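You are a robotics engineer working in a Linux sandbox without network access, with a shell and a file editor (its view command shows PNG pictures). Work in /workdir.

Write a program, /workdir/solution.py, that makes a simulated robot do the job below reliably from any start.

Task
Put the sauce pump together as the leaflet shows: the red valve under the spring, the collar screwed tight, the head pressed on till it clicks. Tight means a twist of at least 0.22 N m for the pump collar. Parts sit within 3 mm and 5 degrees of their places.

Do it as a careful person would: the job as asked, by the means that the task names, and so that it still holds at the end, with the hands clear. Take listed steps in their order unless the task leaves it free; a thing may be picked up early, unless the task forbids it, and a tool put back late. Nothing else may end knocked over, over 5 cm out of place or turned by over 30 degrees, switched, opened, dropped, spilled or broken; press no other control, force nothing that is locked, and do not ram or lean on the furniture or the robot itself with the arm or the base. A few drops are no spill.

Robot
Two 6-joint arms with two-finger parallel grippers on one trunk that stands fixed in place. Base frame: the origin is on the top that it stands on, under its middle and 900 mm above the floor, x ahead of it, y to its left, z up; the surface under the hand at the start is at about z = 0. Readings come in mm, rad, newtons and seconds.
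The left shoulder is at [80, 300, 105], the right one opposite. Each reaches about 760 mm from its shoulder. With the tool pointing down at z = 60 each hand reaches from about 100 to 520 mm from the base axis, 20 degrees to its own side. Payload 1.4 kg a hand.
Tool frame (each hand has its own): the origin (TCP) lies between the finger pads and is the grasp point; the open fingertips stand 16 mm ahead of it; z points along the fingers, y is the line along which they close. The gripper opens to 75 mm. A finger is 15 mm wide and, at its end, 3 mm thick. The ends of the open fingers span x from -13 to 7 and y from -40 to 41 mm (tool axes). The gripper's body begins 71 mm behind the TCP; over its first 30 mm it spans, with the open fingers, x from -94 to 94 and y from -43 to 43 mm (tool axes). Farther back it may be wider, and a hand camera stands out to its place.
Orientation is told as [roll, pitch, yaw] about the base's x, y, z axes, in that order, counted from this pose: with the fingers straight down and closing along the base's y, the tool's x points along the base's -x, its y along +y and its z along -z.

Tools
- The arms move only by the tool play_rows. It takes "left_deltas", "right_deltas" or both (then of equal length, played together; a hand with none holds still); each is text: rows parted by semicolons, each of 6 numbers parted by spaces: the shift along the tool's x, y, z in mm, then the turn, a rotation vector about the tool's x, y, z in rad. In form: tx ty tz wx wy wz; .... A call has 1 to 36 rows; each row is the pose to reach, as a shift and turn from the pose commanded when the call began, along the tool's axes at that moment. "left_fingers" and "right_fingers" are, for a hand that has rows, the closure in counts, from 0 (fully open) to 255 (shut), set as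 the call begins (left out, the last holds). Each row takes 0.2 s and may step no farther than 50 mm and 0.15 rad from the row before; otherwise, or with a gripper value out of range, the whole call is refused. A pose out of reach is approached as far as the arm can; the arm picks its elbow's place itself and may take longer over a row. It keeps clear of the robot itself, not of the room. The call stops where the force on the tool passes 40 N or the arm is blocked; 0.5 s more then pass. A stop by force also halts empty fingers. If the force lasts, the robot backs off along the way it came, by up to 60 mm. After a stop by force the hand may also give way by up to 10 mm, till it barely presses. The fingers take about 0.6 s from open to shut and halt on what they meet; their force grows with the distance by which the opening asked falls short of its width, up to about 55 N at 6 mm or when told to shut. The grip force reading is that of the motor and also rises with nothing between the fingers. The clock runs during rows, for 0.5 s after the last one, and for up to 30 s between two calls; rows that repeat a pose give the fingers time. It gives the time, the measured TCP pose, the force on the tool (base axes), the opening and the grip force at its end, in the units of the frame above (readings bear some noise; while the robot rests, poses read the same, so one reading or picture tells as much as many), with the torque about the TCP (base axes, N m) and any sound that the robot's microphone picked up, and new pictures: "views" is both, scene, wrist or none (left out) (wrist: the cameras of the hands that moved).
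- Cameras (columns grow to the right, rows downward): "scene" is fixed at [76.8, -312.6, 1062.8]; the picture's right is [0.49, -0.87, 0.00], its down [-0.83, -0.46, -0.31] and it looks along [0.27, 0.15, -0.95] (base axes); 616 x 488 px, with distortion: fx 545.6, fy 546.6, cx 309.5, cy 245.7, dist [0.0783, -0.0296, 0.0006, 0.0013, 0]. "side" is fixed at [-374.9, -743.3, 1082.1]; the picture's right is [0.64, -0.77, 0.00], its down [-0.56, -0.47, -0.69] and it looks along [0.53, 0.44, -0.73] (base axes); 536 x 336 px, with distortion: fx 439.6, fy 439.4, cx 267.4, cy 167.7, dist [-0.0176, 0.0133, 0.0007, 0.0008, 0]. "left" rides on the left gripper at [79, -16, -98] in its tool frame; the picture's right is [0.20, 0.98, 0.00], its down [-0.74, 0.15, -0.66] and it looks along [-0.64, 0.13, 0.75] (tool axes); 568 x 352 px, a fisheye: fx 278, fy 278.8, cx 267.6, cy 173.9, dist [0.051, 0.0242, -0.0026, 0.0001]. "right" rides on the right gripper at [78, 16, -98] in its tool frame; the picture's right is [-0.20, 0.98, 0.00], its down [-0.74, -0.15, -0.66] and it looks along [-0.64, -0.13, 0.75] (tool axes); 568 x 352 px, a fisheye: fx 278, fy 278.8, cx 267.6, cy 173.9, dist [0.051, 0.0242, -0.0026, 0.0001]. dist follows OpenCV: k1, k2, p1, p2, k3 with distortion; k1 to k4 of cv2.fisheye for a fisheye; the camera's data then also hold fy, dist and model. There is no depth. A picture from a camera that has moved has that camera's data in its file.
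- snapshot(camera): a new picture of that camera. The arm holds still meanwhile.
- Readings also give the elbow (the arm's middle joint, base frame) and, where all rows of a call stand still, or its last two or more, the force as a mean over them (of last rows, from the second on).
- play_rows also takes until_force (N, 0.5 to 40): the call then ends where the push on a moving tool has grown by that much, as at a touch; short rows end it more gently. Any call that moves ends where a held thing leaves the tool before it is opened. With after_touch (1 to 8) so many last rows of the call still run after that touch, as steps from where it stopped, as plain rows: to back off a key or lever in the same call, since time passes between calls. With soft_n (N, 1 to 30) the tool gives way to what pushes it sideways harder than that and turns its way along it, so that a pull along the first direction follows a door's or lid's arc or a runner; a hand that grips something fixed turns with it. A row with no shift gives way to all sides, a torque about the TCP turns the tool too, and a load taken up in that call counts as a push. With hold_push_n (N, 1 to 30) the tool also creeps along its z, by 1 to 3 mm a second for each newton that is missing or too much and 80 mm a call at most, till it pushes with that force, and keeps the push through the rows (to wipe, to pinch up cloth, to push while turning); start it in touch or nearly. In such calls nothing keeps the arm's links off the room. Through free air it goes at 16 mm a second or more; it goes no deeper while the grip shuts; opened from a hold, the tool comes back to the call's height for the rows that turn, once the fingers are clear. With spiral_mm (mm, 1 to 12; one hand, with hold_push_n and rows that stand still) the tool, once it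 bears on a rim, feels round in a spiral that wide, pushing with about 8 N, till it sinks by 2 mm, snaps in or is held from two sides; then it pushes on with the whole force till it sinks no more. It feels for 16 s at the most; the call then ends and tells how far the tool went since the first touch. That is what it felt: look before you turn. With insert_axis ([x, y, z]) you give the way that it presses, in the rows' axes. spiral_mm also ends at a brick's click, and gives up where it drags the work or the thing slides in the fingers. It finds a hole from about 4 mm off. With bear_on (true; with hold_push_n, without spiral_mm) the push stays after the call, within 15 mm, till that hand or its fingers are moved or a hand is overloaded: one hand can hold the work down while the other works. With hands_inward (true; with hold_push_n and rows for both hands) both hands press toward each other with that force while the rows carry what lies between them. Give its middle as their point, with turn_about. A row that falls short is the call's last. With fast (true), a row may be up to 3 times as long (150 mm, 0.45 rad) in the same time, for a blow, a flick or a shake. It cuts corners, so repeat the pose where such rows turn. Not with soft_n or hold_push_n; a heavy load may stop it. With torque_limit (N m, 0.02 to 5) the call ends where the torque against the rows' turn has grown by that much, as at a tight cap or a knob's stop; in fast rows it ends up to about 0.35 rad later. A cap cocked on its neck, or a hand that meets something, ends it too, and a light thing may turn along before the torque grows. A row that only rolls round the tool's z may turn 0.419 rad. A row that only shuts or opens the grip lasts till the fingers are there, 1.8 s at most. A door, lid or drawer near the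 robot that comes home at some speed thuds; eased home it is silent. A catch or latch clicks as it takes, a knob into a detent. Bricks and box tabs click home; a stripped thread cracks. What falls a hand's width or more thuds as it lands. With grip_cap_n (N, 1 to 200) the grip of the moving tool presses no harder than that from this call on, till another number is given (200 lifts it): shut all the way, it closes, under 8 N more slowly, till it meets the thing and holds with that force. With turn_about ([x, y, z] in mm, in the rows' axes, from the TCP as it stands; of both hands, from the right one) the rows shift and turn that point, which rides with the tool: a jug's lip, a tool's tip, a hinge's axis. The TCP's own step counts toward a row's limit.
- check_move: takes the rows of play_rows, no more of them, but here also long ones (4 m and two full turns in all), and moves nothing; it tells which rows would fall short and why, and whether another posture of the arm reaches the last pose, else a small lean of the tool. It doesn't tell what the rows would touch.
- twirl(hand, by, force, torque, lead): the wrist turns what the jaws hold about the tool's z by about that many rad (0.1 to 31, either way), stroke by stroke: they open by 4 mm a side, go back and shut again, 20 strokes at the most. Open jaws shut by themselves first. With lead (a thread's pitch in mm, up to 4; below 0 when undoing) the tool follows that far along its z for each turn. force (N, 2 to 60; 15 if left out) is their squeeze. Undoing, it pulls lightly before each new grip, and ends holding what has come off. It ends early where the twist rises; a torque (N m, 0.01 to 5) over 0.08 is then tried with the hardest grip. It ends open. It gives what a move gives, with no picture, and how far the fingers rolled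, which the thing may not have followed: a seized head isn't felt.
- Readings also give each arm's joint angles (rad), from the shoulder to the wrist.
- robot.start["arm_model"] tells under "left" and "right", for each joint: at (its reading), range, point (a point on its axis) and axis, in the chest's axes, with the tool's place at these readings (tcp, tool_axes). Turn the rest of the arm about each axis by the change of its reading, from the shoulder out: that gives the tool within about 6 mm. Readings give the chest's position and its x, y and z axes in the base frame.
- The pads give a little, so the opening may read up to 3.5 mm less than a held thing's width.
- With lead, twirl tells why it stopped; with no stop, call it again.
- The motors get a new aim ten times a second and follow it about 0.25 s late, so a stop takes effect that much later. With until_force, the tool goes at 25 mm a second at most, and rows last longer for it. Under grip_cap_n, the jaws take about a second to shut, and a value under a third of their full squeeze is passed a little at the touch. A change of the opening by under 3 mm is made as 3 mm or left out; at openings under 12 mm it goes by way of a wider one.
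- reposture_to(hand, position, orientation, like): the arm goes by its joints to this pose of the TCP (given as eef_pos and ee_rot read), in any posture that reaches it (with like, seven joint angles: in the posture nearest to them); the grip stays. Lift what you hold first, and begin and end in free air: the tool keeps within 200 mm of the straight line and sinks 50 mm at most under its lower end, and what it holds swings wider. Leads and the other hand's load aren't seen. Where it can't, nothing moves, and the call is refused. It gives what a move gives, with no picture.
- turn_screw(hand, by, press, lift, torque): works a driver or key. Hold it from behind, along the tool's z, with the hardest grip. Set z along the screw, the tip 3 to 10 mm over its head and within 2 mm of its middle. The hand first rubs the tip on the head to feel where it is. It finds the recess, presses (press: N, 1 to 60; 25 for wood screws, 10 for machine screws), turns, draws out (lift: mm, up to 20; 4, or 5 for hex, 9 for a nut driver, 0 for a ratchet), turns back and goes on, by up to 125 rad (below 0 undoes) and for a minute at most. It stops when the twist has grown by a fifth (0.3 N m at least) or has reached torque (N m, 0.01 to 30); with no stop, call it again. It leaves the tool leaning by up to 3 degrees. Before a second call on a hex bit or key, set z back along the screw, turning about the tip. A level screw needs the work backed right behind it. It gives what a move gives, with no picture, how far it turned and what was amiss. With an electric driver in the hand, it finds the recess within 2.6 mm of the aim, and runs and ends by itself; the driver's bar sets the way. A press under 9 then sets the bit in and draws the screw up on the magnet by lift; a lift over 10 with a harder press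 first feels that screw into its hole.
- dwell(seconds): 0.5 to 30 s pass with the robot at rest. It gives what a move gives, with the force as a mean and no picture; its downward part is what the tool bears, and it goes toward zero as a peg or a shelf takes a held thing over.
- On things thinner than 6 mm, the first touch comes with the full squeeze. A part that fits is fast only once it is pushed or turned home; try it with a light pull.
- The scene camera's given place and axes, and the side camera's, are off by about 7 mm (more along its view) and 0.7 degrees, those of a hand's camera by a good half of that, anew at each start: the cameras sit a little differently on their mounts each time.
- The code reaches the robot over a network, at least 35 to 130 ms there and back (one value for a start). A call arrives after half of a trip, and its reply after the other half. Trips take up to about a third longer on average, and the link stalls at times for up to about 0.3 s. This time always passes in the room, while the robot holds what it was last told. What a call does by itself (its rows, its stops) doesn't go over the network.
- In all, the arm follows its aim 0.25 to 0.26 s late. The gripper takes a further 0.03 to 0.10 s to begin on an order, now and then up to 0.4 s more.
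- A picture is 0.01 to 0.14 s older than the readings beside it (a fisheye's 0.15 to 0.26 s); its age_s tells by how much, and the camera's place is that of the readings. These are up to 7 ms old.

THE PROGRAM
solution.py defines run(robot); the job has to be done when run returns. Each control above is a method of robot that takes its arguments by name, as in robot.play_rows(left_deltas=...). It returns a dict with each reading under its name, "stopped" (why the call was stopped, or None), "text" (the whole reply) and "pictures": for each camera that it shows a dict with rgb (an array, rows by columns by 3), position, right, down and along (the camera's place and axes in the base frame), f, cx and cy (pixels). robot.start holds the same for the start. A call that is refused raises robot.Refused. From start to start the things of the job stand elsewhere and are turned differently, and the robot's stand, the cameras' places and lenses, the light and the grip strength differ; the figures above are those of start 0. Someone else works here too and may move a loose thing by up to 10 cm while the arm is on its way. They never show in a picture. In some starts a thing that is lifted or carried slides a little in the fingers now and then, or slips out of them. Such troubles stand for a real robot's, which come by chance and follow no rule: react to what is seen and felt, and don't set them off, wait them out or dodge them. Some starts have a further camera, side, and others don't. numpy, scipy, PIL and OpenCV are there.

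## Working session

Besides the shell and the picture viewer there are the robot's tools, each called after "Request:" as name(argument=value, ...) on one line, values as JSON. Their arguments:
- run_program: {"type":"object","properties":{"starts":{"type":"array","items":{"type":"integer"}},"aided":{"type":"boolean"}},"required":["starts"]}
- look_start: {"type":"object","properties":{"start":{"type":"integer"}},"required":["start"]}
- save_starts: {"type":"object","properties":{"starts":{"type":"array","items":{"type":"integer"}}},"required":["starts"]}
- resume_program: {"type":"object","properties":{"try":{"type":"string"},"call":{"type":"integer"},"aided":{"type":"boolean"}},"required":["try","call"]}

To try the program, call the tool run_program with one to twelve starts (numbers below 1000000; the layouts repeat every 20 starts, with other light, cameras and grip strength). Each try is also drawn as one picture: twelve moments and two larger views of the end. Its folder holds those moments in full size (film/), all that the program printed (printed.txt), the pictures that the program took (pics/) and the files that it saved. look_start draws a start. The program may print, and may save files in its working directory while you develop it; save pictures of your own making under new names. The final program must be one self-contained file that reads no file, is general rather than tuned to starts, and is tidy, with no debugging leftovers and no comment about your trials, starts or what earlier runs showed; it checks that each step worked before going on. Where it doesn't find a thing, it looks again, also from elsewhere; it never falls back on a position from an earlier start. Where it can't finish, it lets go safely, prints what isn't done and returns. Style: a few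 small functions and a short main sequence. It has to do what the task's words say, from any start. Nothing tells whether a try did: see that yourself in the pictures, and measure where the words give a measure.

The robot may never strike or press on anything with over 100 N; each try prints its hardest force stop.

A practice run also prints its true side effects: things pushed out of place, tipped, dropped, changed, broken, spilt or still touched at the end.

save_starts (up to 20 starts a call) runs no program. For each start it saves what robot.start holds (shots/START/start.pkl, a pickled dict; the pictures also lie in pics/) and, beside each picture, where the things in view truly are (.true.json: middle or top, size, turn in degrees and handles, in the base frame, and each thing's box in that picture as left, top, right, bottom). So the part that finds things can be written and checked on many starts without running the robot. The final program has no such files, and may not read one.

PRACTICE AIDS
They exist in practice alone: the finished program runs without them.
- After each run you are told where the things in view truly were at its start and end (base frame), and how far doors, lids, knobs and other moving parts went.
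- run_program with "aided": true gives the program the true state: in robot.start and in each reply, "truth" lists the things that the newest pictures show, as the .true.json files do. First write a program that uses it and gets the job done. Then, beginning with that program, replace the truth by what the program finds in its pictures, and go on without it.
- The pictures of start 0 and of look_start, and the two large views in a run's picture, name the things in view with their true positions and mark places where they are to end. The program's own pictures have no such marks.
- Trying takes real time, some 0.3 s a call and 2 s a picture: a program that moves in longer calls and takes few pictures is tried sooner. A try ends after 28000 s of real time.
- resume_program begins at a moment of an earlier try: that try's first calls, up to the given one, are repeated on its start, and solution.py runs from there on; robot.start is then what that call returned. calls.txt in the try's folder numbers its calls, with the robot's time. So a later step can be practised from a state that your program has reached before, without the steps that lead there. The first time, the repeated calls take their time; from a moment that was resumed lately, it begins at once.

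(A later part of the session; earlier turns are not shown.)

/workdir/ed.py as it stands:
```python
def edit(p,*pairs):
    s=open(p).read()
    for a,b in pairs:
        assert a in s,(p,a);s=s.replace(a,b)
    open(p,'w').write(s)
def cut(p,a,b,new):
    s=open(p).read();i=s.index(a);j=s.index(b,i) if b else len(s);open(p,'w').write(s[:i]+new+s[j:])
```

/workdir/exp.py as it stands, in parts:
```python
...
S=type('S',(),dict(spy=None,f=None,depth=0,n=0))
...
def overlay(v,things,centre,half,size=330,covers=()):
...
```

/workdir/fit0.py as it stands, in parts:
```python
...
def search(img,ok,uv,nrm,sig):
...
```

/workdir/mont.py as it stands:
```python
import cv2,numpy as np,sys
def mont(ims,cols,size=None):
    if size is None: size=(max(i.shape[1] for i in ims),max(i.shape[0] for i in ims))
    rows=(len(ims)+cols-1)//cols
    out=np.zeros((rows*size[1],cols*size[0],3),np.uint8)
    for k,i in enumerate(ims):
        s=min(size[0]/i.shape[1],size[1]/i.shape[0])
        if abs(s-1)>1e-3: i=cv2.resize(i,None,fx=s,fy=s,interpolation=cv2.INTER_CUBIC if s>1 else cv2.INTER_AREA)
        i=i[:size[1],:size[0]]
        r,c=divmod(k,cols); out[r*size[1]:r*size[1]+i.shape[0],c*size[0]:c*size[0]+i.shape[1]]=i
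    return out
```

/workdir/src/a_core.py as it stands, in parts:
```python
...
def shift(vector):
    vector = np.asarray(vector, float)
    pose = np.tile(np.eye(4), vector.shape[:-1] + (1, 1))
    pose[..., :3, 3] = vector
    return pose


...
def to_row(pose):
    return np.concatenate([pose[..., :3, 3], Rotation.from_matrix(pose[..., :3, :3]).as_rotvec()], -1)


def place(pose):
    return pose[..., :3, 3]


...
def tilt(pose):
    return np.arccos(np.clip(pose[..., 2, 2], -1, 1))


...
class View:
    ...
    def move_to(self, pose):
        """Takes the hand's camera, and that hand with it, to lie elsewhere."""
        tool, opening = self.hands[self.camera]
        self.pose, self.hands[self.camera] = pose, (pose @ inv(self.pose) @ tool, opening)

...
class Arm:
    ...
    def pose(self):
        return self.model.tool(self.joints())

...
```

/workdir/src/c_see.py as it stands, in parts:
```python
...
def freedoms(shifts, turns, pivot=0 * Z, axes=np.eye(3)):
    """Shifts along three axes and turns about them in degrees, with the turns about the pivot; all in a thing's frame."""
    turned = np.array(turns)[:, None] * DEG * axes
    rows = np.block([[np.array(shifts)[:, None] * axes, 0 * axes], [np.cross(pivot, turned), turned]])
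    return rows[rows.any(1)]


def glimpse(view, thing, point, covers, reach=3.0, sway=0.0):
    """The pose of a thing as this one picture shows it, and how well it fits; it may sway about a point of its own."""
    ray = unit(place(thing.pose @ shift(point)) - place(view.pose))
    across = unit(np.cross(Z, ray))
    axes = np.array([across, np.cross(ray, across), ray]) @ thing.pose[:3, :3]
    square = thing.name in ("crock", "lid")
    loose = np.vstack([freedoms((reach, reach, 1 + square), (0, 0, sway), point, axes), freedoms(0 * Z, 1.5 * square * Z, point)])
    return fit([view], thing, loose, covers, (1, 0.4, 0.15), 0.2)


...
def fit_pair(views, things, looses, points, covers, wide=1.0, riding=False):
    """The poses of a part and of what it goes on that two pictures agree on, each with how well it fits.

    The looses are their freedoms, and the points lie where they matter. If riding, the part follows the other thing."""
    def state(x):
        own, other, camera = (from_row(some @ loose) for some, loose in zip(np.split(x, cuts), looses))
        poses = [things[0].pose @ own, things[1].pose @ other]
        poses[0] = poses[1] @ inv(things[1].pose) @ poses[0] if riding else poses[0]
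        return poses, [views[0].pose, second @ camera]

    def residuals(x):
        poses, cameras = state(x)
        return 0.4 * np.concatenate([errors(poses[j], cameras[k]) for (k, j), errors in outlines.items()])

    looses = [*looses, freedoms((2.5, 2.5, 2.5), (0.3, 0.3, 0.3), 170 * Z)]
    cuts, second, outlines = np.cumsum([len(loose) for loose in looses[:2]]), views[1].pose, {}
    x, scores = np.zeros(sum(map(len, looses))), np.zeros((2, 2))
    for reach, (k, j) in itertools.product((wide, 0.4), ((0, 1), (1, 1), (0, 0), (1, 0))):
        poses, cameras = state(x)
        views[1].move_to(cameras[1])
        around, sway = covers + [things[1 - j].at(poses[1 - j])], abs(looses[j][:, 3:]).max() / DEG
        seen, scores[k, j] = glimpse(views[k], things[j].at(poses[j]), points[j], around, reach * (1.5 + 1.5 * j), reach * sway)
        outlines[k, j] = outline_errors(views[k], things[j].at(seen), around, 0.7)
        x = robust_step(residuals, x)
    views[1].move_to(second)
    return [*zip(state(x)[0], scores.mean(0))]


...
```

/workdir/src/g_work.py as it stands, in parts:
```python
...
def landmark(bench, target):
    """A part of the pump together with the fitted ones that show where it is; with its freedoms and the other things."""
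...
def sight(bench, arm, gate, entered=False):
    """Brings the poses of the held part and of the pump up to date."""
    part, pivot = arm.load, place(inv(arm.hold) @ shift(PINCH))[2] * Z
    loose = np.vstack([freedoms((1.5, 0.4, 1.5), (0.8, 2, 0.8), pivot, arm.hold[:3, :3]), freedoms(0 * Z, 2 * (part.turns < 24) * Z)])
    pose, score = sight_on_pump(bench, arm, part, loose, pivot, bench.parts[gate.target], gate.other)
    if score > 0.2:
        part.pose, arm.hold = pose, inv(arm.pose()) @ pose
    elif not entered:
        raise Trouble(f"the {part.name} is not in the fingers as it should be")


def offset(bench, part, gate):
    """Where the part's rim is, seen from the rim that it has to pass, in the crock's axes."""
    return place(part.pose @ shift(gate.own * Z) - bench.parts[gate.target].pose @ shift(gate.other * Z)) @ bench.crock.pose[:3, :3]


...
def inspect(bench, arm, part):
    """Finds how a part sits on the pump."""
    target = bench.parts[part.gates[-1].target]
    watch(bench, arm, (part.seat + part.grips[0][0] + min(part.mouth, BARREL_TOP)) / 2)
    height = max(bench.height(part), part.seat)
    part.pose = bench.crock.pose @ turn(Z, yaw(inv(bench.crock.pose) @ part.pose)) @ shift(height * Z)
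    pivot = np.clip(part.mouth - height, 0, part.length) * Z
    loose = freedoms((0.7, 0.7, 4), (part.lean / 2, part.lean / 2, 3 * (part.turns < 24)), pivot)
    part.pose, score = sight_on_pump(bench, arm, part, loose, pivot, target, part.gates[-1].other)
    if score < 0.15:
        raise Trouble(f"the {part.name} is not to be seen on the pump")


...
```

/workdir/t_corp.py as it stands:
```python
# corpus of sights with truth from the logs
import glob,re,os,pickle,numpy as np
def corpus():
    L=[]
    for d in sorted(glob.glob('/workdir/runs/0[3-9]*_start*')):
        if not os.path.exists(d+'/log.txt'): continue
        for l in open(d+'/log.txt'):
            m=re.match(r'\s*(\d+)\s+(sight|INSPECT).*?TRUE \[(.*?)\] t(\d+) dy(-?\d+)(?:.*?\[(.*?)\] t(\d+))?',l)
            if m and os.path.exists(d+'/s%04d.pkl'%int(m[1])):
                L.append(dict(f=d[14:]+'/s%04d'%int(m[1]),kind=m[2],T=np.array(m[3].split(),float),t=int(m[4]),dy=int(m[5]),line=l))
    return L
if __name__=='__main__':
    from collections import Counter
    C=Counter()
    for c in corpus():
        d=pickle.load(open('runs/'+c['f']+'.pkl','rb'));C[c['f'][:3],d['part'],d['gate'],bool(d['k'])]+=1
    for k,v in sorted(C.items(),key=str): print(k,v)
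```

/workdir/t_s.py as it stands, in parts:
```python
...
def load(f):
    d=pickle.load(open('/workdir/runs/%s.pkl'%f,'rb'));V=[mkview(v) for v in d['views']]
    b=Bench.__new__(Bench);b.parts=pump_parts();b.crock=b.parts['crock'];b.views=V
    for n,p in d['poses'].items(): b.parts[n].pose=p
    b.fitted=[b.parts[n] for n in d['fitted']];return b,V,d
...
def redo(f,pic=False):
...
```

```bash
cd /workdir && cat > t_x.py <<'E'
from t_s import *
C=[c for c in corpus() if re.search('^04[45]',c['f'])]
for c in C:
    d=pickle.load(open('runs/'+c['f']+'.pkl','rb'))
    if d['part']!='head': continue
    b,p,d,ok,_=redo(c['f']);L=inv(b.crock.pose)@p.pose;L0=inv(b.crock.pose)@d['poses']['head']
    print(c['f'],c['kind'][:3],'pre t%.1f y%.1f'%(tilt(L0)/DEG,yaw(L0)/DEG),'now t%.1f y%.1f'%(tilt(L)/DEG,yaw(L)/DEG),'T t%d y%d'%(c['t'],c['dy']),c['T'],offset(b,p,p.gates[0]).round(1),[[round(float(s),2) for _,s in r] for r in S.R],ok)
E
python t_x.py
```

```text
045_start143/s0706 sig pre t0.4 y-0.0 now t4.1 y-0.4 T t8 y5 [  1.   1. 212.] [-2.9  0.5 18.4] [[0.36, 0.44]] 
045_start143/s0710 sig pre t0.3 y0.3 now t1.5 y3.2 T t5 y8 [ -0.  -2. 200.] [ 1.3 -0.8  4.7] [[0.39, 0.45]] 
045_start143/s0713 sig pre t0.5 y-0.6 now t1.4 y3.1 T t5 y8 [ -0.  -1. 200.] [ 0.7 -0.9  5.4] [[0.38, 0.46]] 
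045_start143/s0726 sig pre t0.3 y0.2 now t1.1 y2.7 T t5 y8 [  2.   2. 192.] [-0.3 -0.3 -3. ] [[0.35, 0.46]] 
045_start143/s0736 sig pre t0.2 y0.0 now t0.9 y2.6 T t4 y8 [  1.   1. 186.] [ 0.7 -1.  -8. ] [[0.35, 0.48]] 
045_start143/s0742 INS pre t0.3 y-0.1 now t2.0 y5.3 T t5 y8 [  1.   1. 186.] [ 0.7 -1.7 -8.1] [[0.46, 0.52]] 
045_start143/s0765 sig pre t1.6 y3.0 now t2.6 y3.0 T t6 y7 [  1.  -1. 186.] [-0.2  0.3 -8.1] [[0.36, 0.44]] 
045_start143/s0770 sig pre t0.3 y0.1 now t0.5 y0.7 T t3 y5 [  1.  -1. 188.] [ 0.5  0.1 -8.8] [[0.36, 0.45]] 
045_start143/s0776 INS pre t0.3 y0.3 now t0.6 y2.2 T t3 y5 [ -0.   0. 188.] [ 0.8 -2.  -7.9] [[0.5, 0.49]] 
045_start144/s0850 sig pre t0.7 y-0.1 now t1.3 y-0.3 T t6 y18 [ 13.   4. 212.] [-3.4 -3.1 16. ] [[0.16, 0.41], [0.24, 0.41]] 
045_start144/s0854 sig pre t0.2 y-0.4 now t1.1 y8.1 T t2 y9 [  9.   1. 204.] [-7.9 -2.5  7.9] [[0.21, 0.42], [0.4, 0.42]] 
045_start144/s0858 sig pre t0.3 y0.1 now t1.9 y0.1 T t2 y0 [ -1.   2. 200.] [ 1.5 -0.1  4.6] [[0.39, 0.47]] 
045_start144/s0878 sig pre t0.1 y-1.0 now t0.7 y-1.3 T t2 y-1 [  5.  -0. 194.] [-2.8 -1.2 -2.2] [[0.38, 0.5]] 
045_start144/s0883 sig pre t0.6 y0.5 now t0.9 y-0.2 T t2 y0 [  3.   0. 200.] [-1.9 -0.6  5.1] [[0.37, 0.48]] 
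045_start144/s0886 sig pre t0.9 y0.9 now t1.1 y0.4 T t2 y0 [  0.   0. 200.] [ 1.  -0.   5.2] [[0.36, 0.49]] 
045_start144/s0907 sig pre t1.1 y-0.1 now t1.0 y-0.5 T t1 y0 [  4.   0. 194.] [-1.3 -0.9 -2.4] [[0.35, 0.49]] 
045_start144/s0918 sig pre t1.1 y0.2 now t1.4 y-0.0 T t1 y0 [  3.   0. 188.] [-1.2 -0.6 -7.6] [[0.35, 0.51]] 
045_start144/s0924 INS pre t1.4 y0.5 now t0.7 y1.5 T t4 y0 [ -1.   0. 188.] [ 3.1  1.6 -7.5] [[0.4, 0.43]] 
045_start144/s0945 sig pre t0.9 y1.5 now t5.5 y1.7 T t7 y0 [  0.   1. 186.] [ 0.  -1.  -8.4] [[0.35, 0.47]] 
045_start144/s0949 sig pre t0.4 y0.3 now t1.6 y-0.2 T t1 y-1 [ -1.   1. 190.] [ 0.5  0.3 -7.2] [[0.38, 0.47]] 
045_start147/s0751 sig pre t0.2 y0.1 now t1.3 y-1.1 T t0 y-1 [ -6.   2. 212.] [ 2.9 -2.6 15.7] [[0.45, 0.49]] 
045_start147/s0755 sig pre t0.3 y0.1 now t0.8 y0.2 T t1 y1 [ -1.  -1. 200.] [-2.8 -0.7  4.6] [[0.48, 0.48]] 
045_start147/s0758 sig pre t0.8 y0.4 now t0.5 y0.5 T t1 y1 [ -3.   0. 202.] [-0.9 -1.5  5.1] [[0.46, 0.48]] 
045_start147/s0762 sig pre t0.5 y-0.4 now t2.2 y-0.9 T t1 y-1 [ -6.  -0. 200.] [ 3.  -0.8  3.1] [[0.49, 0.5]] 
045_start147/s0765 sig pre t0.2 y-0.5 now t1.9 y-1.1 T t1 y-1 [ -4.  -1. 202.] [1.2 0.1 5.6] [[0.48, 0.48]] 
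045_start147/s0787 sig pre t0.6 y0.3 now t1.1 y-0.2 T t1 y0 [  0.   0. 196.] [-1.1  0.1 -2.6] [[0.48, 0.52]] 
045_start147/s0791 sig pre t1.9 y-0.2 now t3.0 y0.6 T t3 y0 [ -2.   1. 202.] [-0.7  0.5 -1.4] [[0.47, 0.48]] 
045_start147/s0795 sig pre t0.3 y-0.3 now t1.0 y-0.2 T t1 y-1 [ -3.   2. 210.] [ 0.4 -0.8 -1.1] [[0.44, 0.54]] 
045_start147/s0799 sig pre t0.4 y0.6 now t0.3 y1.1 T t0 y0 [ -3.   0. 214.] [ 0.4 -0.7 -1.3] [[0.43, 0.53]] 
045_start147/s0802 sig pre t0.3 y0.3 now t0.8 y1.5 T t1 y0 [ -3.   1. 220.] [ 0.4 -0.6 -1.1] [[0.41, 0.51]] 
045_start147/s0807 sig pre t0.4 y0.7 now t0.6 y1.0 T t1 y0 [ -3.   1. 216.] [-0.6  0.  -2.2] [[0.43, 0.52]] 
045_start147/s0824 sig pre t1.7 y0.5 now t1.9 y0.2 T t3 y0 [  3.  -4. 200.] [ -2.9   2.  -16.3] [[0.46, 0.21], [0.43, 0.25]] 
045_start147/s0827 sig pre t0.3 y-0.3 now t1.2 y-0.4 T t1 y1 [ -2.   0. 200.] [-4.4  3.  -6.7] [[0.42, 0.21], [0.41, 0.39]] 
045_start147/s0833 INS pre t0.5 y-0.8 now t1.9 y-0.2 T t5 y1 [ -6.   4. 198.] [ 0.5 -1.1 -4.4] [[0.49, 0.5]] 
045_start147/s0856 sig pre t3.5 y0.0 now t3.6 y0.6 T t6 y2 [  1.  -2. 190.] [-1.4  1.3 -8.5] [[0.4, 0.45]] 
045_start147/s0860 sig pre t0.6 y0.1 now t0.7 y0.8 T t1 y1 [  1.  -2. 192.] [ 0.6 -0.4 -6.7] [[0.42, 0.52]] 
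045_start147/s0864 sig pre t0.1 y-0.1 now t1.8 y-0.2 T t1 y0 [  1.  -1. 192.] [ 0.6 -0.8 -6.7] [[0.43, 0.53]] 
045_start147/s0870 INS pre t0.0 y0.1 now t2.6 y0.2 T t1 y0 [  1.  -1. 192.] [ 2.3 -2.8 -6. ] [[0.47, 0.52]] 
045_start147/s0891 sig pre t0.5 y-0.2 now t0.6 y-0.1 T t1 y0 [  1.  -3. 190.] [ 0.5  0.9 -8.8] [[0.43, 0.5]] 
045_start147/s0897 INS pre t0.8 y-0.4 now t1.4 y0.9 T t2 y0 [  0.  -3. 190.] [ 2.6 -3.1 -7.5] [[0.49, 0.51]] 
045_start156/s0868 sig pre t0.8 y0.8 now t1.7 y0.3 T t4 y1 [ -1.   1. 212.] [ 1.  -0.5 14.7] [[0.45, 0.44]] 
045_start156/s0872 sig pre t0.7 y-0.2 now t1.3 y0.0 T t5 y0 [  1.  -1. 200.] [-0.3  2.3  4. ] [[0.43, 0.46]] 
045_start156/s0875 sig pre t0.9 y0.2 now t1.0 y0.3 T t5 y0 [  0.   0. 200.] [0.7 0.6 4.4] [[0.44, 0.45]] 
```

```bash
cd /workdir && grep -h 'INSPECT' runs/045_start143/log.txt | tail -3 | cut -c1-200; cat > t_x.py <<'E'
from t_s import *
C=[c for c in corpus() if re.search('143/s07(13|36|70|76)|156/s087[25]|144/s09(24|45)|147/s08(56|33)',c['f'])]
I=[]
for c in C:
    b,V,d=load(c['f']);p=b.parts['head'];t=b.parts['plunger'];m,ml,cov=landmark(b,t);cov=[x for x in cov if x is not p]
    out=[]
    for it in range(4):
        loose=freedoms((1,1,1),(4,4,4),p.middle)
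        (p.pose,s1),(m.pose,s2)=fit_pair(V,[p,m],[loose,ml],[p.middle,95*Z],cov)
        L=inv(b.crock.pose)@p.pose;out.append('t%.1f y%.1f %.2f'%(tilt(L)/DEG,yaw(L)/DEG,s1))
    V[1].move_to(S.cam)
    q,s=fit(V,p,freedoms((1,1,1),(4,4,4),p.middle),cov+[m],(1,.4,.15),.2);L=inv(b.crock.pose)@q
    print(c['f'],c['kind'][:3],'T t%d y%d'%(c['t'],c['dy']),out,'joint t%.1f y%.1f %.2f'%(tilt(L)/DEG,yaw(L)/DEG,s))
    I.append(mont([overlay(v,[p,m],place(p.pose@shift([12,0,5])),52,300,cov) for v in V],2))
cv2.imwrite('v/a.jpg',mont(I[:6],2))
E
python t_x.py
```

```text
 689   INSPECT 0.39/0.42 [  0.    0.8 146.2] t0.3 y103.8 TRUE [  1.  -1. 146.] t0 dy100 L [ 0.  0. 94.] t0 dy0 crock   64.] t0 y-19 err [3.2 0.9 2.1] T t0 y-19
 742   INSPECT 0.38/0.52 [ -0.4   0.8 188.5] t1.7 y4.3 TRUE [  1.   1. 186.] t5 dy8 L [ 0.  1. 94.] t0 dy0 crock   63.] t0 y-19 err [3.5 1.  0.7] T t0 y-19
 776   INSPECT 0.47/0.48 [ -0.4   0.5 188.7] t0.4 y1.7 TRUE [ -0.   0. 188.] t3 dy5 L [ 0.  1. 94.] t0 dy0 crock   63.] t0 y-19 err [3.7 1.3 0.9] T t0 y-19
045_start143/s0713 sig T t5 y8 ['t2.4 y5.0 0.39', 't3.0 y6.2 0.44', 't3.3 y6.7 0.43', 't3.5 y6.8 0.41'] joint t2.5 y5.2 0.43
045_start143/s0736 sig T t4 y8 ['t1.7 y4.4 0.36', 't2.2 y5.3 0.40', 't2.3 y5.5 0.41', 't2.4 y5.7 0.42'] joint t2.2 y5.5 0.42
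045_start143/s0770 sig T t3 y5 ['t0.3 y1.0 0.36', 't0.3 y1.4 0.37', 't0.6 y1.6 0.37', 't0.7 y1.7 0.37'] joint t1.6 y4.2 0.37
045_start143/s0776 INS T t3 y5 ['t1.5 y3.1 0.51', 't2.8 y4.4 0.50', 't3.5 y4.6 0.52', 't3.7 y4.6 0.53'] joint t3.8 y4.3 0.54
045_start144/s0924 INS T t4 y0 ['t5.6 y-0.5 0.26', 't3.4 y-0.0 0.40', 't2.4 y0.5 0.42', 't2.0 y0.7 0.41'] joint t1.8 y1.0 0.43
045_start144/s0945 sig T t7 y0 ['t4.1 y0.8 0.36', 't4.7 y0.4 0.41', 't5.0 y0.0 0.40', 't5.5 y-0.1 0.41'] joint t5.3 y0.1 0.40
045_start147/s0833 INS T t5 y1 ['t2.3 y-3.1 0.37', 't5.2 y0.5 0.47', 't5.9 y1.0 0.47', 't6.0 y1.2 0.47'] joint t6.7 y1.3 0.48
045_start147/s0856 sig T t6 y2 ['t6.5 y1.1 0.44', 't8.0 y1.7 0.44', 't8.3 y2.0 0.44', 't8.2 y2.2 0.44'] joint t8.9 y2.4 0.44
045_start156/s0872 sig T t5 y0 ['t2.2 y-0.0 0.43', 't2.9 y0.1 0.43', 't3.5 y0.2 0.43', 't3.9 y0.2 0.44'] joint t4.4 y-0.6 0.42
045_start156/s0875 sig T t5 y0 ['t0.9 y0.8 0.44', 't0.9 y1.2 0.44', 't0.9 y1.4 0.44', 't1.1 y1.5 0.44'] joint t1.6 y1.7 0.42
```

View /workdir/v/a.jpg

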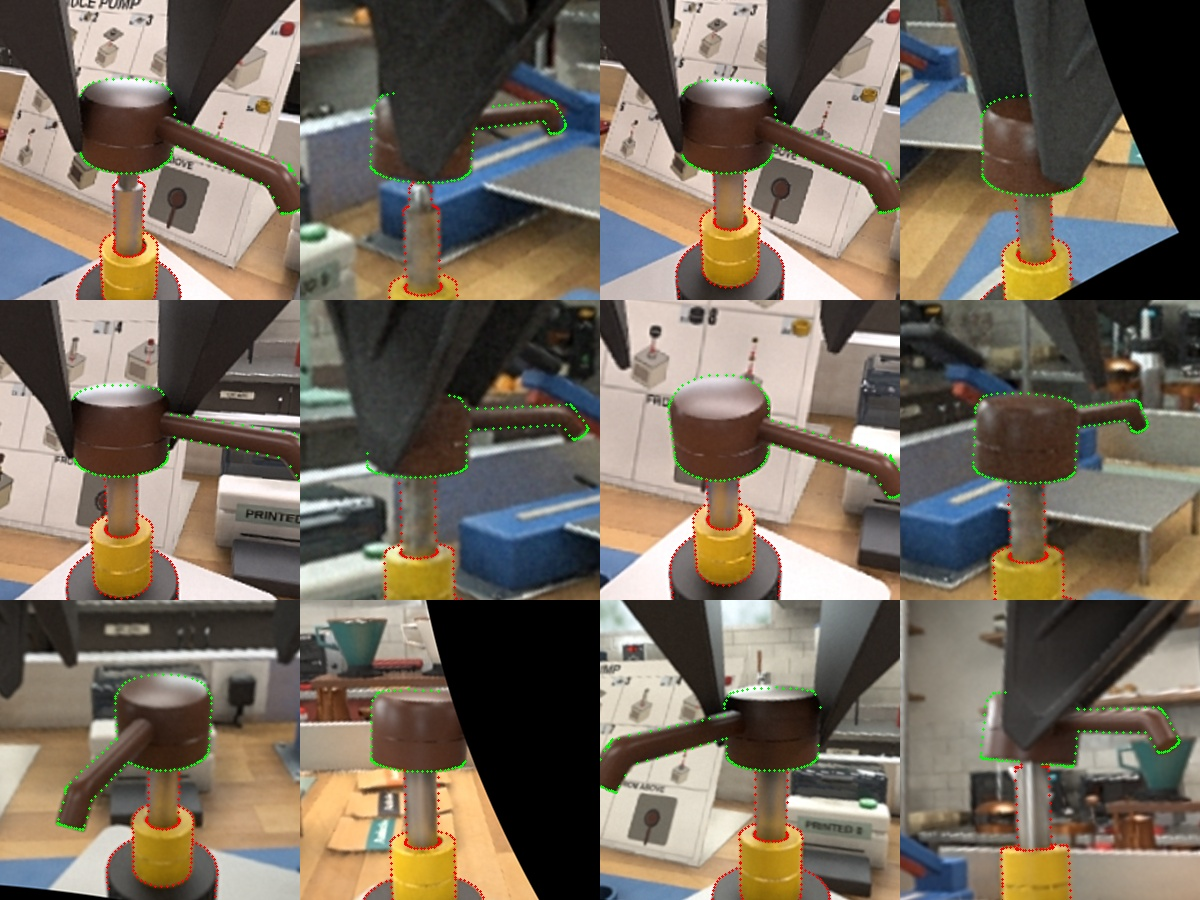

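```bash
cd /workdir && cat > p1.py <<'E'
from ed import *
edit('src/c_see.py',
('''    square = thing.name in ("crock", "lid")
    loose = np.vstack([freedoms((reach, reach, 1 + square), (0, 0, sway), point, axes), freedoms(0 * Z, 1.5 * square * Z, point)])
''','''    square, sways = thing.name in ("crock", "lid"), np.where(Z + (thing.name == "head"), sway, 0)
    loose = np.vstack([freedoms((reach, reach, 1 + square), sways, point, axes), freedoms(0 * Z, 1.5 * square * Z, point)])
'''))
edit('src/g_work.py',
('''    loose = np.vstack([freedoms((1.5, 0.4, 1.5), (0.8, 2, 0.8), pivot, arm.hold[:3, :3]), freedoms(0 * Z, 2 * (part.turns < 24) * Z)])
''','''    turns = (4, 4, 4) if part.name == "head" else (2, 2, 2) if part.name == "lid" else (0.8, 2, 0.8)
    loose = freedoms((1.5, 0.4, 1.5), turns, pivot, arm.hold[:3, :3])
'''),
('''(part.lean / 2, part.lean / 2, 3 * (part.turns < 24))''','''(part.lean / 2 + 2 * (part.name == "head"),) * 2 + (4 * (part.turns < 24),)'''))
E
PYTHONPATH=. python p1.py; cat > t_x.py <<'E'
from t_s import *
C=[c for c in corpus() if re.search('^04[45]',c['f'])];E=[]
for c in C:
    d=pickle.load(open('runs/'+c['f']+'.pkl','rb'))
    if d['part']!='head': continue
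    b,p,d,ok,_=redo(c['f']);L=inv(b.crock.pose)@p.pose;L0=inv(b.crock.pose)@d['poses']['head'];E.append((tilt(L)/DEG-c['t'],yaw(L)/DEG-c['dy']))
    if max(map(abs,E[-1]))>1.4: print(c['f'],c['kind'][:3],'pre t%.1f y%.1f'%(tilt(L0)/DEG,yaw(L0)/DEG),'now t%.1f y%.1f'%(tilt(L)/DEG,yaw(L)/DEG),'T t%d y%d'%(c['t'],c['dy']),offset(b,p,p.gates[0]).round(1),[[round(float(s),2) for _,s in r] for r in S.R],ok)
print(len(E),np.median(np.abs(E),0),np.quantile(np.abs(E),.9,0))
E
python t_x.py
```

```text
045_start143/s0706 sig pre t0.4 y-0.0 now t5.9 y3.5 T t8 y5 [-4.2  0.5 18.4] [[0.42, 0.44]] 
045_start143/s0710 sig pre t0.3 y0.3 now t3.3 y6.7 T t5 y8 [ 0.2 -0.8  4.6] [[0.46, 0.45]] 
045_start143/s0713 sig pre t0.5 y-0.6 now t2.5 y5.5 T t5 y8 [ 0.2 -1.   5.4] [[0.43, 0.46]] 
045_start143/s0726 sig pre t0.3 y0.2 now t3.6 y7.5 T t5 y8 [-2.   0.1 -3.3] [[0.43, 0.47]] 
045_start143/s0736 sig pre t0.2 y0.0 now t1.9 y4.8 T t4 y8 [ 0.  -0.8 -8. ] [[0.42, 0.46]] 
045_start143/s0742 INS pre t0.3 y-0.1 now t2.8 y6.2 T t5 y8 [ 0.5 -1.6 -8. ] [[0.46, 0.52]] 
045_start143/s0765 sig pre t1.6 y3.0 now t4.2 y6.3 T t6 y7 [-0.8  0.6 -8. ] [[0.38, 0.44]] 
045_start143/s0770 sig pre t0.3 y0.1 now t1.0 y3.5 T t3 y5 [ 0.1  0.5 -8.8] [[0.38, 0.46]] 
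045_start143/s0776 INS pre t0.3 y0.3 now t1.1 y2.4 T t3 y5 [ 0.8 -1.9 -7.9] [[0.51, 0.48]] 
045_start144/s0924 INS pre t1.4 y0.5 now t1.0 y1.5 T t4 y0 [ 3.1  1.6 -7.4] [[0.41, 0.43]] 
045_start144/s0945 sig pre t0.9 y1.5 now t4.9 y0.8 T t7 y0 [-0.5 -0.9 -8.4] [[0.4, 0.47]] 
045_start147/s0751 sig pre t0.2 y0.1 now t1.8 y-1.5 T t0 y-1 [ 2.8 -2.1 15.5] [[0.47, 0.49]] 
045_start147/s0802 sig pre t0.3 y0.3 now t1.9 y1.4 T t1 y0 [ 0.3 -0.  -1.1] [[0.44, 0.51]] 
045_start147/s0833 INS pre t0.5 y-0.8 now t2.8 y0.5 T t5 y1 [ 0.3 -1.  -4.2] [[0.54, 0.51]] 
045_start147/s0856 sig pre t3.5 y0.0 now t5.5 y0.6 T t6 y2 [-1.2  1.7 -8.5] [[0.41, 0.43]] 
045_start147/s0860 sig pre t0.6 y0.1 now t2.5 y0.3 T t1 y1 [ 0.6 -0.  -7. ] [[0.45, 0.51]] 
045_start147/s0870 INS pre t0.0 y0.1 now t3.1 y0.2 T t1 y0 [ 2.2 -2.9 -6. ] [[0.5, 0.52]] 
045_start156/s0868 sig pre t0.8 y0.8 now t1.8 y0.2 T t4 y1 [ 1.1 -0.4 14.7] [[0.49, 0.44]] 
045_start156/s0872 sig pre t0.7 y-0.2 now t2.3 y-0.1 T t5 y0 [-0.3  2.7  4. ] [[0.45, 0.45]] 
045_start156/s0875 sig pre t0.9 y0.2 now t2.1 y0.3 T t5 y0 [0.8 0.9 4.5] [[0.46, 0.45]] 
43 [1.1  0.57] [2.23 1.53]
```

```bash
cd /workdir && cat > t_x.py <<'E'
from t_s import *
I=[]
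for f in ('045_start156/s0875','045_start143/s0770','045_start144/s0924'):
    b,p,d,ok,_=redo(f);V=b.views;t=b.parts['plunger'];m,ml,cov=landmark(b,t);cov=[x for x in cov if x is not p];V[1].move_to(S.cam)
    print(to_row(inv(b.crock.pose)@p.pose)[3:]/DEG, tilt(b.crock.pose)/DEG)
    I.append(mont([overlay(v,[p,m],place(p.pose@shift([20,0,5])),50,450,cov) for v in V],2))
cv2.imwrite('v/a.jpg',mont(I,1))
E
python t_x.py; grep -h 'crock\|label' runs/045_start156/log.txt | grep 'located\|label' | cut -c1-150
```

```text
[ 1.9  -0.94  0.27] 0.00011416010441694848
[0.47 0.84 3.54] 2.000455603180256e-05
[0.59 0.79 1.54] 0.0003121940987485874
  63 located crock [ 313. -237.   64.] t0 y127 err [ 0.3 -0.9  1.6] T t0 y-53
 178 label [ 313. -237.   64.] t0 y-53 err [ 0.3 -0.9  1.6] T t0 y-53
```

View /workdir/v/a.jpg

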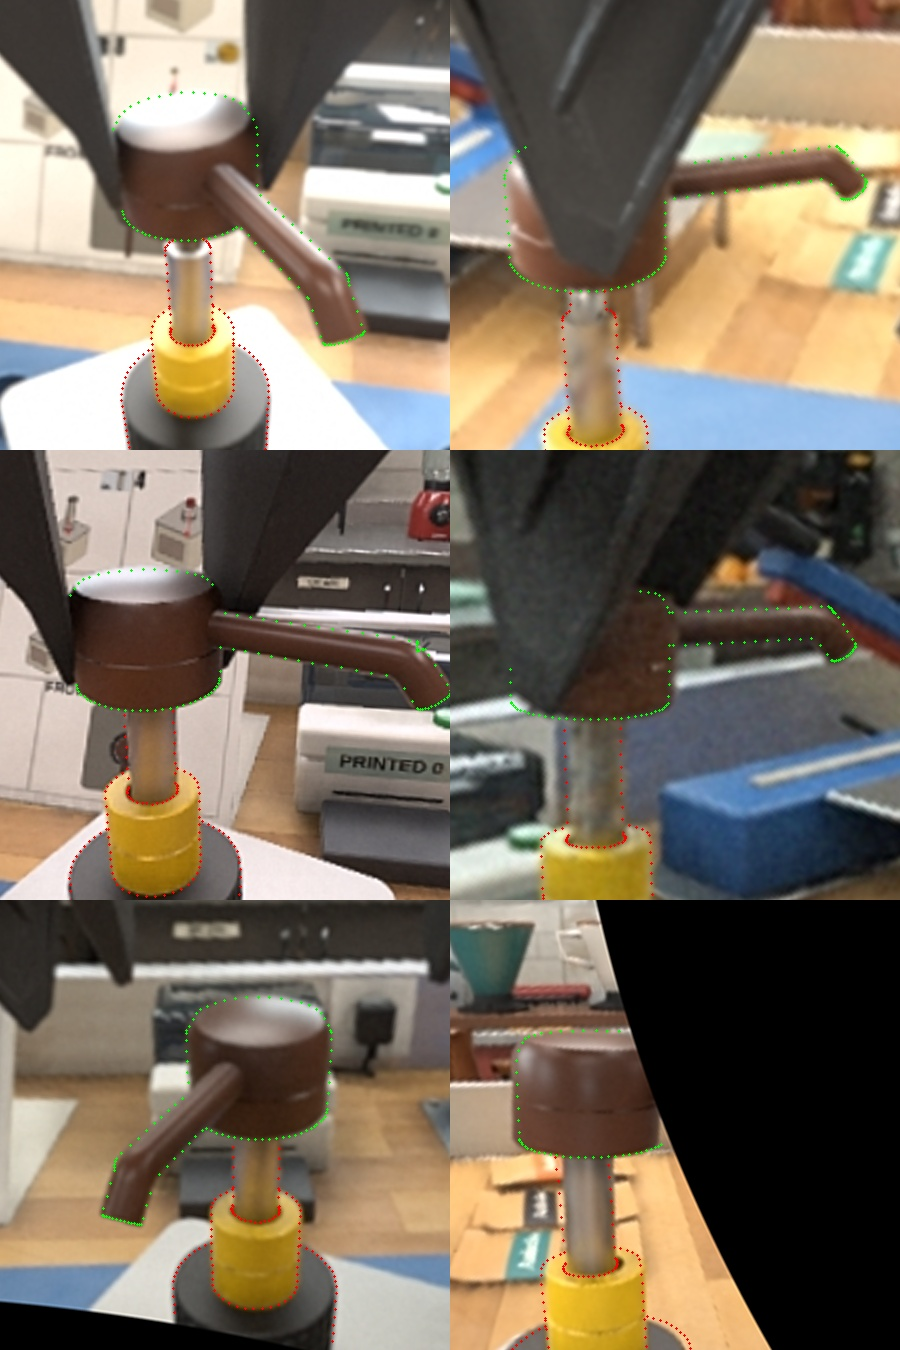

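```bash
cd /workdir && cat > t_x.py <<'E'
from t_s import *
import sys
src=open('src/g_work.py').read();src2=open('src/c_see.py').read()
pr,w,sw=sys.argv[1:4]
exec(src2.replace('return 0.4 * np','return %s * np'%w).replace('abs(looses[j][:, 3:]).max() / DEG','min(abs(looses[j][:, 3:]).max() / DEG,%s*wide)'%sw),dev.__dict__)
exec(src.replace('(4, 4, 4) if','(%s,)*3 if'%pr).replace('2 * (part.name == "head"),) * 2 + (4 *','(%s-2) * (part.name == "head"),) * 2 + (%s *'%(pr,pr)),dev.__dict__)
C=[c for c in corpus() if re.search('^04[45]',c['f'])];E=[]
for c in C:
    d=pickle.load(open('runs/'+c['f']+'.pkl','rb'))
    if d['part']!='head': continue
    b,p,d,ok,_=redo(c['f']);L=inv(b.crock.pose)@p.pose;L0=inv(b.crock.pose)@d['poses']['head'];E.append((tilt(L)/DEG-c['t'],yaw(L)/DEG-c['dy'],c['t']))
E=np.array(E)
print(sys.argv[1:],len(E),np.median(np.abs(E),0)[:2],np.quantile(np.abs(E),.9,0)[:2],'big',E[E[:,2]>2.5,0].round(1),'small',E[E[:,2]<2.5,0].mean().round(1),E[E[:,2]<2.5,0].max().round(1))
E
(python t_x.py 4 0.4 4; python t_x.py 8 0.4 4; python t_x.py 12 0.4 4) & (python t_x.py 4 0.8 4; python t_x.py 8 0.8 4;python t_x.py 8 0.4 6); wait
```

```text
['4', '0.8', '4'] 43 [1.22 0.37] [2.1  1.32] big [-1.4 -2.  -1.8 -1.1 -1.7 -0.5 -1.1 -1.2 -0.2 -0.5 -3.  -2.  -0.3 -1.5 -1.7  1.  -2.2 -1.8 -2.2] small 0.7 2.1
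['4', '0.4', '4'] 43 [1.1  0.57] [2.23 1.53] big [-2.1 -1.7 -2.5 -1.4 -2.1 -2.2 -1.8 -2.  -1.9 -0.8 -3.  -2.1 -0.2 -1.1 -2.2 -0.5 -2.2 -2.7 -2.9] small 0.5 2.1
['8', '0.8', '4'] 43 [1.15 0.32] [2.13 1.11] big [-0.9 -1.1 -1.3 -0.9 -1.4 -0.2 -0.6 -0.2 -0.4 -3.6 -2.9 -2.  -0.2 -0.5 -0.9  1.9 -2.2 -1.2 -1.8] small 0.9 2.7
['8', '0.4', '4'] 43 [1.23 0.45] [2.07 1.28] big [-1.4 -1.3 -1.3 -1.  -1.5 -0.4 -1.2 -0.8 -0.2 -4.4 -2.9 -1.8 -0.3 -0.4 -1.4  0.9 -2.1 -1.5 -1.9] small 0.8 2.6
['8', '0.4', '6'] 43 [1.23 0.52] [2.   1.17] big [-1.3 -1.3 -1.3 -1.  -1.6 -0.3 -1.4 -1.2 -0.2  0.9 -2.2 -1.7 -0.2 -0.4 -1.2  0.8 -2.1 -1.7 -2. ] small 0.7 2.5
['12', '0.4', '4'] 43 [1.16 0.49] [2.05 1.49] big [-1.2 -1.2 -1.2 -0.9 -1.2 -0.3 -1.  -0.9 -0.8 -4.5 -2.7 -1.7 -0.3 -1.4 -1.   1.7 -2.  -1.2 -1.7] small 0.9 2.7
```

```bash
cd /workdir && f() { grep -v 'find \|refit\|shares\|located\|arrive\|twist\|NOT ALL' runs/045_start$1/log.txt | sed 's/  */ /g' | cut -c1-190; }; f 146 | sed -n '/MOUNT valve/,$p' | head -42; echo; f 152 | sed -n '/MOUNT lid/,$p' | head -24
```

```text
 310 MOUNT valve cpu 141 t 653 mem 249
 310 BRING
 310 plan valve True right score 15.87 lean 25 h 17 end t0 [455. -42. 18.] t0 y90 err [ 4. 1. -2.4] T t0 y90
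 316 approach right valve 0.50 [-0.8 -4.1 1. ]
 320 closed 19.40 21.00
 326 watch d249 down 30 off-y 5
 328 sight barrel 0.38/0.47 at [-2. -2.8 17.6] t0.3 dp [-0.4 -0.3 1.9] dt [ 0.8 -0.4 -0.9] TRUE [ -4. 1. 148.] t0 dy120 
 332 sight barrel 0.38/0.45 at [0. 0.4 4.4] t0.1 dp [-0.4 -0.3 0.4] dt [-1. 0.3 0.3] TRUE [ 0. 0. 134.] t0 dy120 
 341 lower f13 left 4.1 maxF 16 [ 1.5 -0.1 0.8] off [0.5 0.6]
 343 sight barrel 0.04/0.46 0.11/0.46 at [-1. 1.9 -3.2] t0.3 dp [0. 0. 0.] dt [-0.8 -0.1 0.4] TRUE [ 1. 1. 127.] t1 dy120 L [ 0. 0. 94.] t0 dy1
 343 ENTER False
 347 sight barrel 0.34/0.33 at [ 4.9 -3.3 1. ] t1.1 dp [-0.4 -0.3 0.6] dt [0.7 4.7 3.7] TRUE [ -3. -1. 134.] t1 dy120 
 351 sight barrel 0.34/0.31 at [ 2.3 -0.3 5.4] t0.3 dp [-0.6 -0.5 0.8] dt [-1.2 1.7 0.3] TRUE [ 0. 3. 139.] t1 dy118 
 354 sight barrel 0.37/0.33 at [-0.3 2.5 7.3] t0.6 dp [-0.2 -0.2 0.2] dt [-0.6 -1.1 -0.3] TRUE [ 1. 6. 140.] t1 dy118 
 357 sight barrel 0.37/0.33 at [-0.2 0.6 3.6] t0.2 dp [-0. -0.1 0. ] dt [-0.6 -0.6 0.2] TRUE [ -1. 5. 137.] t1 dy118 
 365 lower f15 left 4.9 maxF 18 [-2.1 -1. -4.3] off [ 2. -0.3]
 367 sight barrel 0.03/0.33 0.08/0.31 at [ 1.4 -0.2 -2.8] t0.4 dp [0. 0. 0.] dt [1.7 0.8 0.7] TRUE [ 0. 4. 131.] t1 dy118 L [-1. 5. 97.] t3 dy1
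 367 ENTER False
 371 sight barrel 0.39/0.32 at [ 0.6 -1.2 4.1] t1.4 dp [ 0.1 -0. 0.1] dt [-1.2 0.7 -0.3] TRUE [ -2. 5. 138.] t1 dy118 
 375 sight barrel 0.38/0.33 at [-1.9 0.9 5. ] t0.2 dp [-0.2 -0.1 0.4] dt [-1. -0.7 -0.2] TRUE [ -1. 8. 139.] t1 dy120 
 378 sight barrel 0.39/0.33 at [-1.3 -0.7 4. ] t0.1 dp [-0.3 -0.3 0.5] dt [ 0.4 -0.9 0.5] TRUE [ -2. 6. 138.] t0 dy119 
 387 lower f17 left 4.2 maxF 21 [-0.8 -0.9 0.2] off [0.8 0.5]
 389 sight barrel 0.02/0.31 0.09/0.31 at [ 1.3 -0.7 -3.5] t0.2 dp [0. 0. 0.] dt [0.5 1.9 0.7] TRUE [ -2. 4. 131.] t1 dy119 L [-2. 5. 97.] t3 dy1
 389 ENTER False
 393 sight barrel 0.37/0.33 at [1.1 0. 5.4] t1.1 dp [-0.4 -0.3 0.6] dt [-1.2 -0.2 0.3] TRUE [ -3. 5. 140.] t1 dy119 
 402 lower f19 left 4.3 maxF 20 [-2.8 -1.7 -3.3] off [ 2.2 -0.6]
 404 sight barrel 0.04/0.35 0.11/0.31 at [ 0.6 1.5 -3. ] t0.9 dp [0. 0. 0.] dt [ 1.3 -1.2 0.4] TRUE [ -1. 6. 131.] t1 dy119 L [-2. 7. 97.] t3 dy1
 404 ENTER False
 409 sight barrel 0.37/0.34 at [1.3 1.6 4.4] t0.1 dp [-0.5 -0.3 0.7] dt [-1.9 2. 0.2] TRUE [ 0. 6. 139.] t0 dy118 
 412 sight barrel 0.36/0.34 at [-0.4 1.7 2.8] t0.2 dp [ 0.8 0.4 -0.4] dt [-1.3 -0.4 0.6] TRUE [ -3. 7. 139.] t0 dy118 
 415 sight barrel 0.38/0.33 at [-0.5 1. 5. ] t0.7 dp [0.6 0.3 0. ] dt [-0.3 -0.1 0.5] TRUE [ -5. 7. 142.] t1 dy118 
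 424 lower f19 left 4.9 maxF 19 [2.6 0. 1.3] off [0.2 0.7]
 426 sight barrel 0.07/0.33 0.10/0.32 at [-1.8 0.8 -2.1] t0.4 dp [0. 0. 0.] dt [-0.1 0.5 0.1] TRUE [ -6. 8. 134.] t0 dy118 L [-2. 8. 97.] t3 dy0
 426 ENTER False
 430 sight barrel 0.38/0.31 at [ 0.4 -3.4 5.2] t1.1 dp [-0.2 -0.3 0.2] dt [ 0.5 -0.2 -0. ] TRUE [ -9. 5. 142.] t1 dy118 
 434 sight barrel 0.38/0.32 at [-1. 1. 5.5] t0.4 dp [-0. -0.2 0.2] dt [ 0. -1.2 -0. ] TRUE [ -4. 7. 142.] t1 dy120 
 437 sight barrel 0.36/0.31 at [ 0.2 -0.3 5. ] t0.3 dp [-0. -0.2 0.4] dt [-0. 0.3 0.2] TRUE [ -5. 5. 142.] t1 dy119 
 445 lower f19 left 4.4 maxF 19 [ 0.4 0.3 -0.6] off [-0.8 -0.3]
 447 sight barrel 0.06/0.32 0.08/0.31 at [-0.7 0.2 -2.4] t0.2 dp [0. 0. 0.] dt [-0.4 -0.4 -0.3] TRUE [ -5. 6. 134.] t1 dy119 L [-2. 8. 97.] t3 dy0
 453 lower f16 left 5.0 maxF 17 [ 0.1 1.4 -0.6] off [0. 1.]
 455 sight barrel 0.06/0.32 0.12/0.31 at [-0.7 0.2 -2.1] t0.8 dp [0. 0. 0.] dt [0. 1.1 0.1] TRUE [ -5. 6. 134.] t1 dy118 L [-2. 8. 97.] t3 dy0
 455 ENTER False

 81 MOUNT lid cpu 49 t 188 mem 221
 81 BRING
 81 plan lid True left score 17.20 lean 25 h 23 end t11 [276. 109. 28.] t0 y68 err [0.5 0.9 2.8] T t0 y-22
 91 approach left lid 0.52 [-0.8 -0.2 -0.5]
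 94 closed 35.20 36.00
 106 watch d221 down 16 off-y 58
 108 sight crock 0.41/0.49 at [ 3.1 6. 17.7] t1.0 y-1.0 dp [ 0. -1.7 0.5] dt [0. 0. 0.] TRUE [-15. 8. 114.] t11 dy-1 
 112 sight crock 0.44/0.51 at [ 1.5 -0.3 5.5] t1.3 y1.0 dp [-0.4 0.3 0.1] dt [0. 0. 0.] TRUE [-16. 1. 101.] t13 dy0 
 116 sight crock 0.41/0.50 at [-0.1 -1. 6.3] t0.3 y-0.4 dp [-0.2 -0.2 0.5] dt [0. 0. 0.] TRUE [-18. 1. 102.] t12 dy-1 
 121 lower f7 left 8.8 maxF 10 [-0.3 2. -1.8] off [-2.7 -0.3]
 122 wiggle 3.50 [-1.2 -0.9 -0.1] [-1.2 -0.2 1.2]
 128 lower f7 left 9.9 maxF 13 [-0.9 -3.2 3.1] off [-3.8 -0.4]
 129 wiggle 5 [ 0. -2.2 -0.5] [-0.2 -1.1 0.9]
 132 lower f7 left 8.7 maxF 9 [-0.2 -2.7 6.2] off [-3.7 -0.2]
 134 sight crock 0.38/0.52 at [-6.1 -4. 3.1] t1.1 y-0.5 dp [-0.1 2.5 0.3] dt [0. 0. 0.] TRUE [-21. -3. 98.] t11 dy-1 L [-21. -3. 98.] t11 dy-1
 134 ENTER False
 139 sight crock 0.43/0.49 at [ 0.5 -2.8 5.8] t0.7 y-1.3 dp [-0. -1.1 -0. ] dt [0. 0. 0.] TRUE [-17. -1. 101.] t12 dy-3 
 142 sight crock 0.43/0.48 at [ 1. -1.6 5.7] t0.6 y-1.1 dp [-0.1 -0.4 0.4] dt [0. 0. 0.] TRUE [-17. 0. 101.] t12 dy-3 
 145 sight crock 0.42/0.48 at [ 0.5 -1.9 5.9] t0.6 y-1.1 dp [-0.5 -0.3 0.5] dt [0. 0. 0.] TRUE [-18. 0. 101.] t12 dy-3 
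 148 sight crock 0.42/0.47 at [-0.8 0.1 5. ] t1.1 y-1.2 dp [-0.6 -0.1 0.5] dt [0. 0. 0.] TRUE [-19. 3. 100.] t12 dy-3 
 153 lower f7 left 10.1 maxF 8 [-0.3 3.2 -3.2] off [-2. -0.9]
 154 wiggle 3.50 [-0.3 1.6 -0.6] [-0.7 4. -3.9]
 159 lower f7 left 13.9 maxF 8 [-1.4 4.3 -3.6] off [ 1.1 -5.2]
 160 wiggle 5 [ 2. 0.8 -1.6] [ 0.2 -0.9 -1.9]
```

```bash
cd /workdir && python - <<'E'
import cv2,numpy as np
from mont import mont
I=[cv2.imread('runs/045_start146/s%04d_valve.jpg'%n) for n in (332,343)]+[cv2.imread('runs/045_start152/s%04d_lid.jpg'%n) for n in (116,134)]
cv2.imwrite('v/a.jpg',mont(I,2))
E
grep 'crock' runs/045_start152/log.txt | grep 'located\|label\|find ' | cut -c1-150; grep -h 'lower f1[0-9]' runs/045_start14[3479]/log.txt runs/045_start156/log.txt | head -30 | cut -c1-100
```

```text
  65   find crock [([201.0, -205.0], 0.38), ([564.0, -165.0], 0.2), ([501.0, 257.0], 0.14)]
  65 located crock [ 191. -204.   62.] t11 y85 err [-0.2  1.   2.4] T t11 y85
 258     lower f13 left 4.3 maxF 16 [-2.5  1.8 -3.6] off [ 0.5 -0.5]
 261     lower f16 left 0.3 maxF 2 [ 0.9 -3.   2.4] off [-0.5  0.8]
 272   lower f16 left 4.6 maxF 17 [-0.1  0.4 -3.6] off [-1.  -0.8]
 351     lower f15 left -2.4 maxF 10 [0.1 0.4 1.7] off [-0.9 -0.7]
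 370     lower f13 left 1.7 maxF 13 [-0.2  0.1 -0.7] off [ 1.3 -0.6]
 381   lower f16 left 4.8 maxF 22 [-1.6 -0.7 -2.2] off [1.2 1.1]
 414     lower f15 left 11.8 maxF 16 [-0.6 -1.   3.5] off [-0.2 -0.1]
 340     lower f13 left 2.1 maxF 14 [-1.7  0.5 -0.2] off [0.5 0.4]
 347   lower f16 left 4.5 maxF 16 [-1.1  0.7  1.5] off [0.1 0.4]
 377     lower f15 left 11.4 maxF 15 [-0.2  0.6  0.2] off [0.1 1.2]
 396     lower f17 left -2.6 maxF 12 [1.6 2.1 2.6] off [1.1 0.4]
 450     lower f13 left 2.0 maxF 16 [1.1 2.1 0.1] off [ 1.3 -0.9]
 458   lower f16 left 4.4 maxF 16 [-1.5 -1.3 -3.1] off [0.2 0.4]
 491     lower f15 left 11.8 maxF 16 [-0.4 -1.1  0.1] off [-1.   1.8]
 385     lower f13 left 2.7 maxF 14 [ 0.1  1.2 -2.2] off [ 1.5 -1.4]
 396   lower f16 left 3.8 maxF 22 [-2.2 -0.5  0.1] off [-0.2  0.9]
 438     lower f15 left -1.4 maxF 15 [-0.8 -0.1 -1.4] off [0.2 0.5]
```

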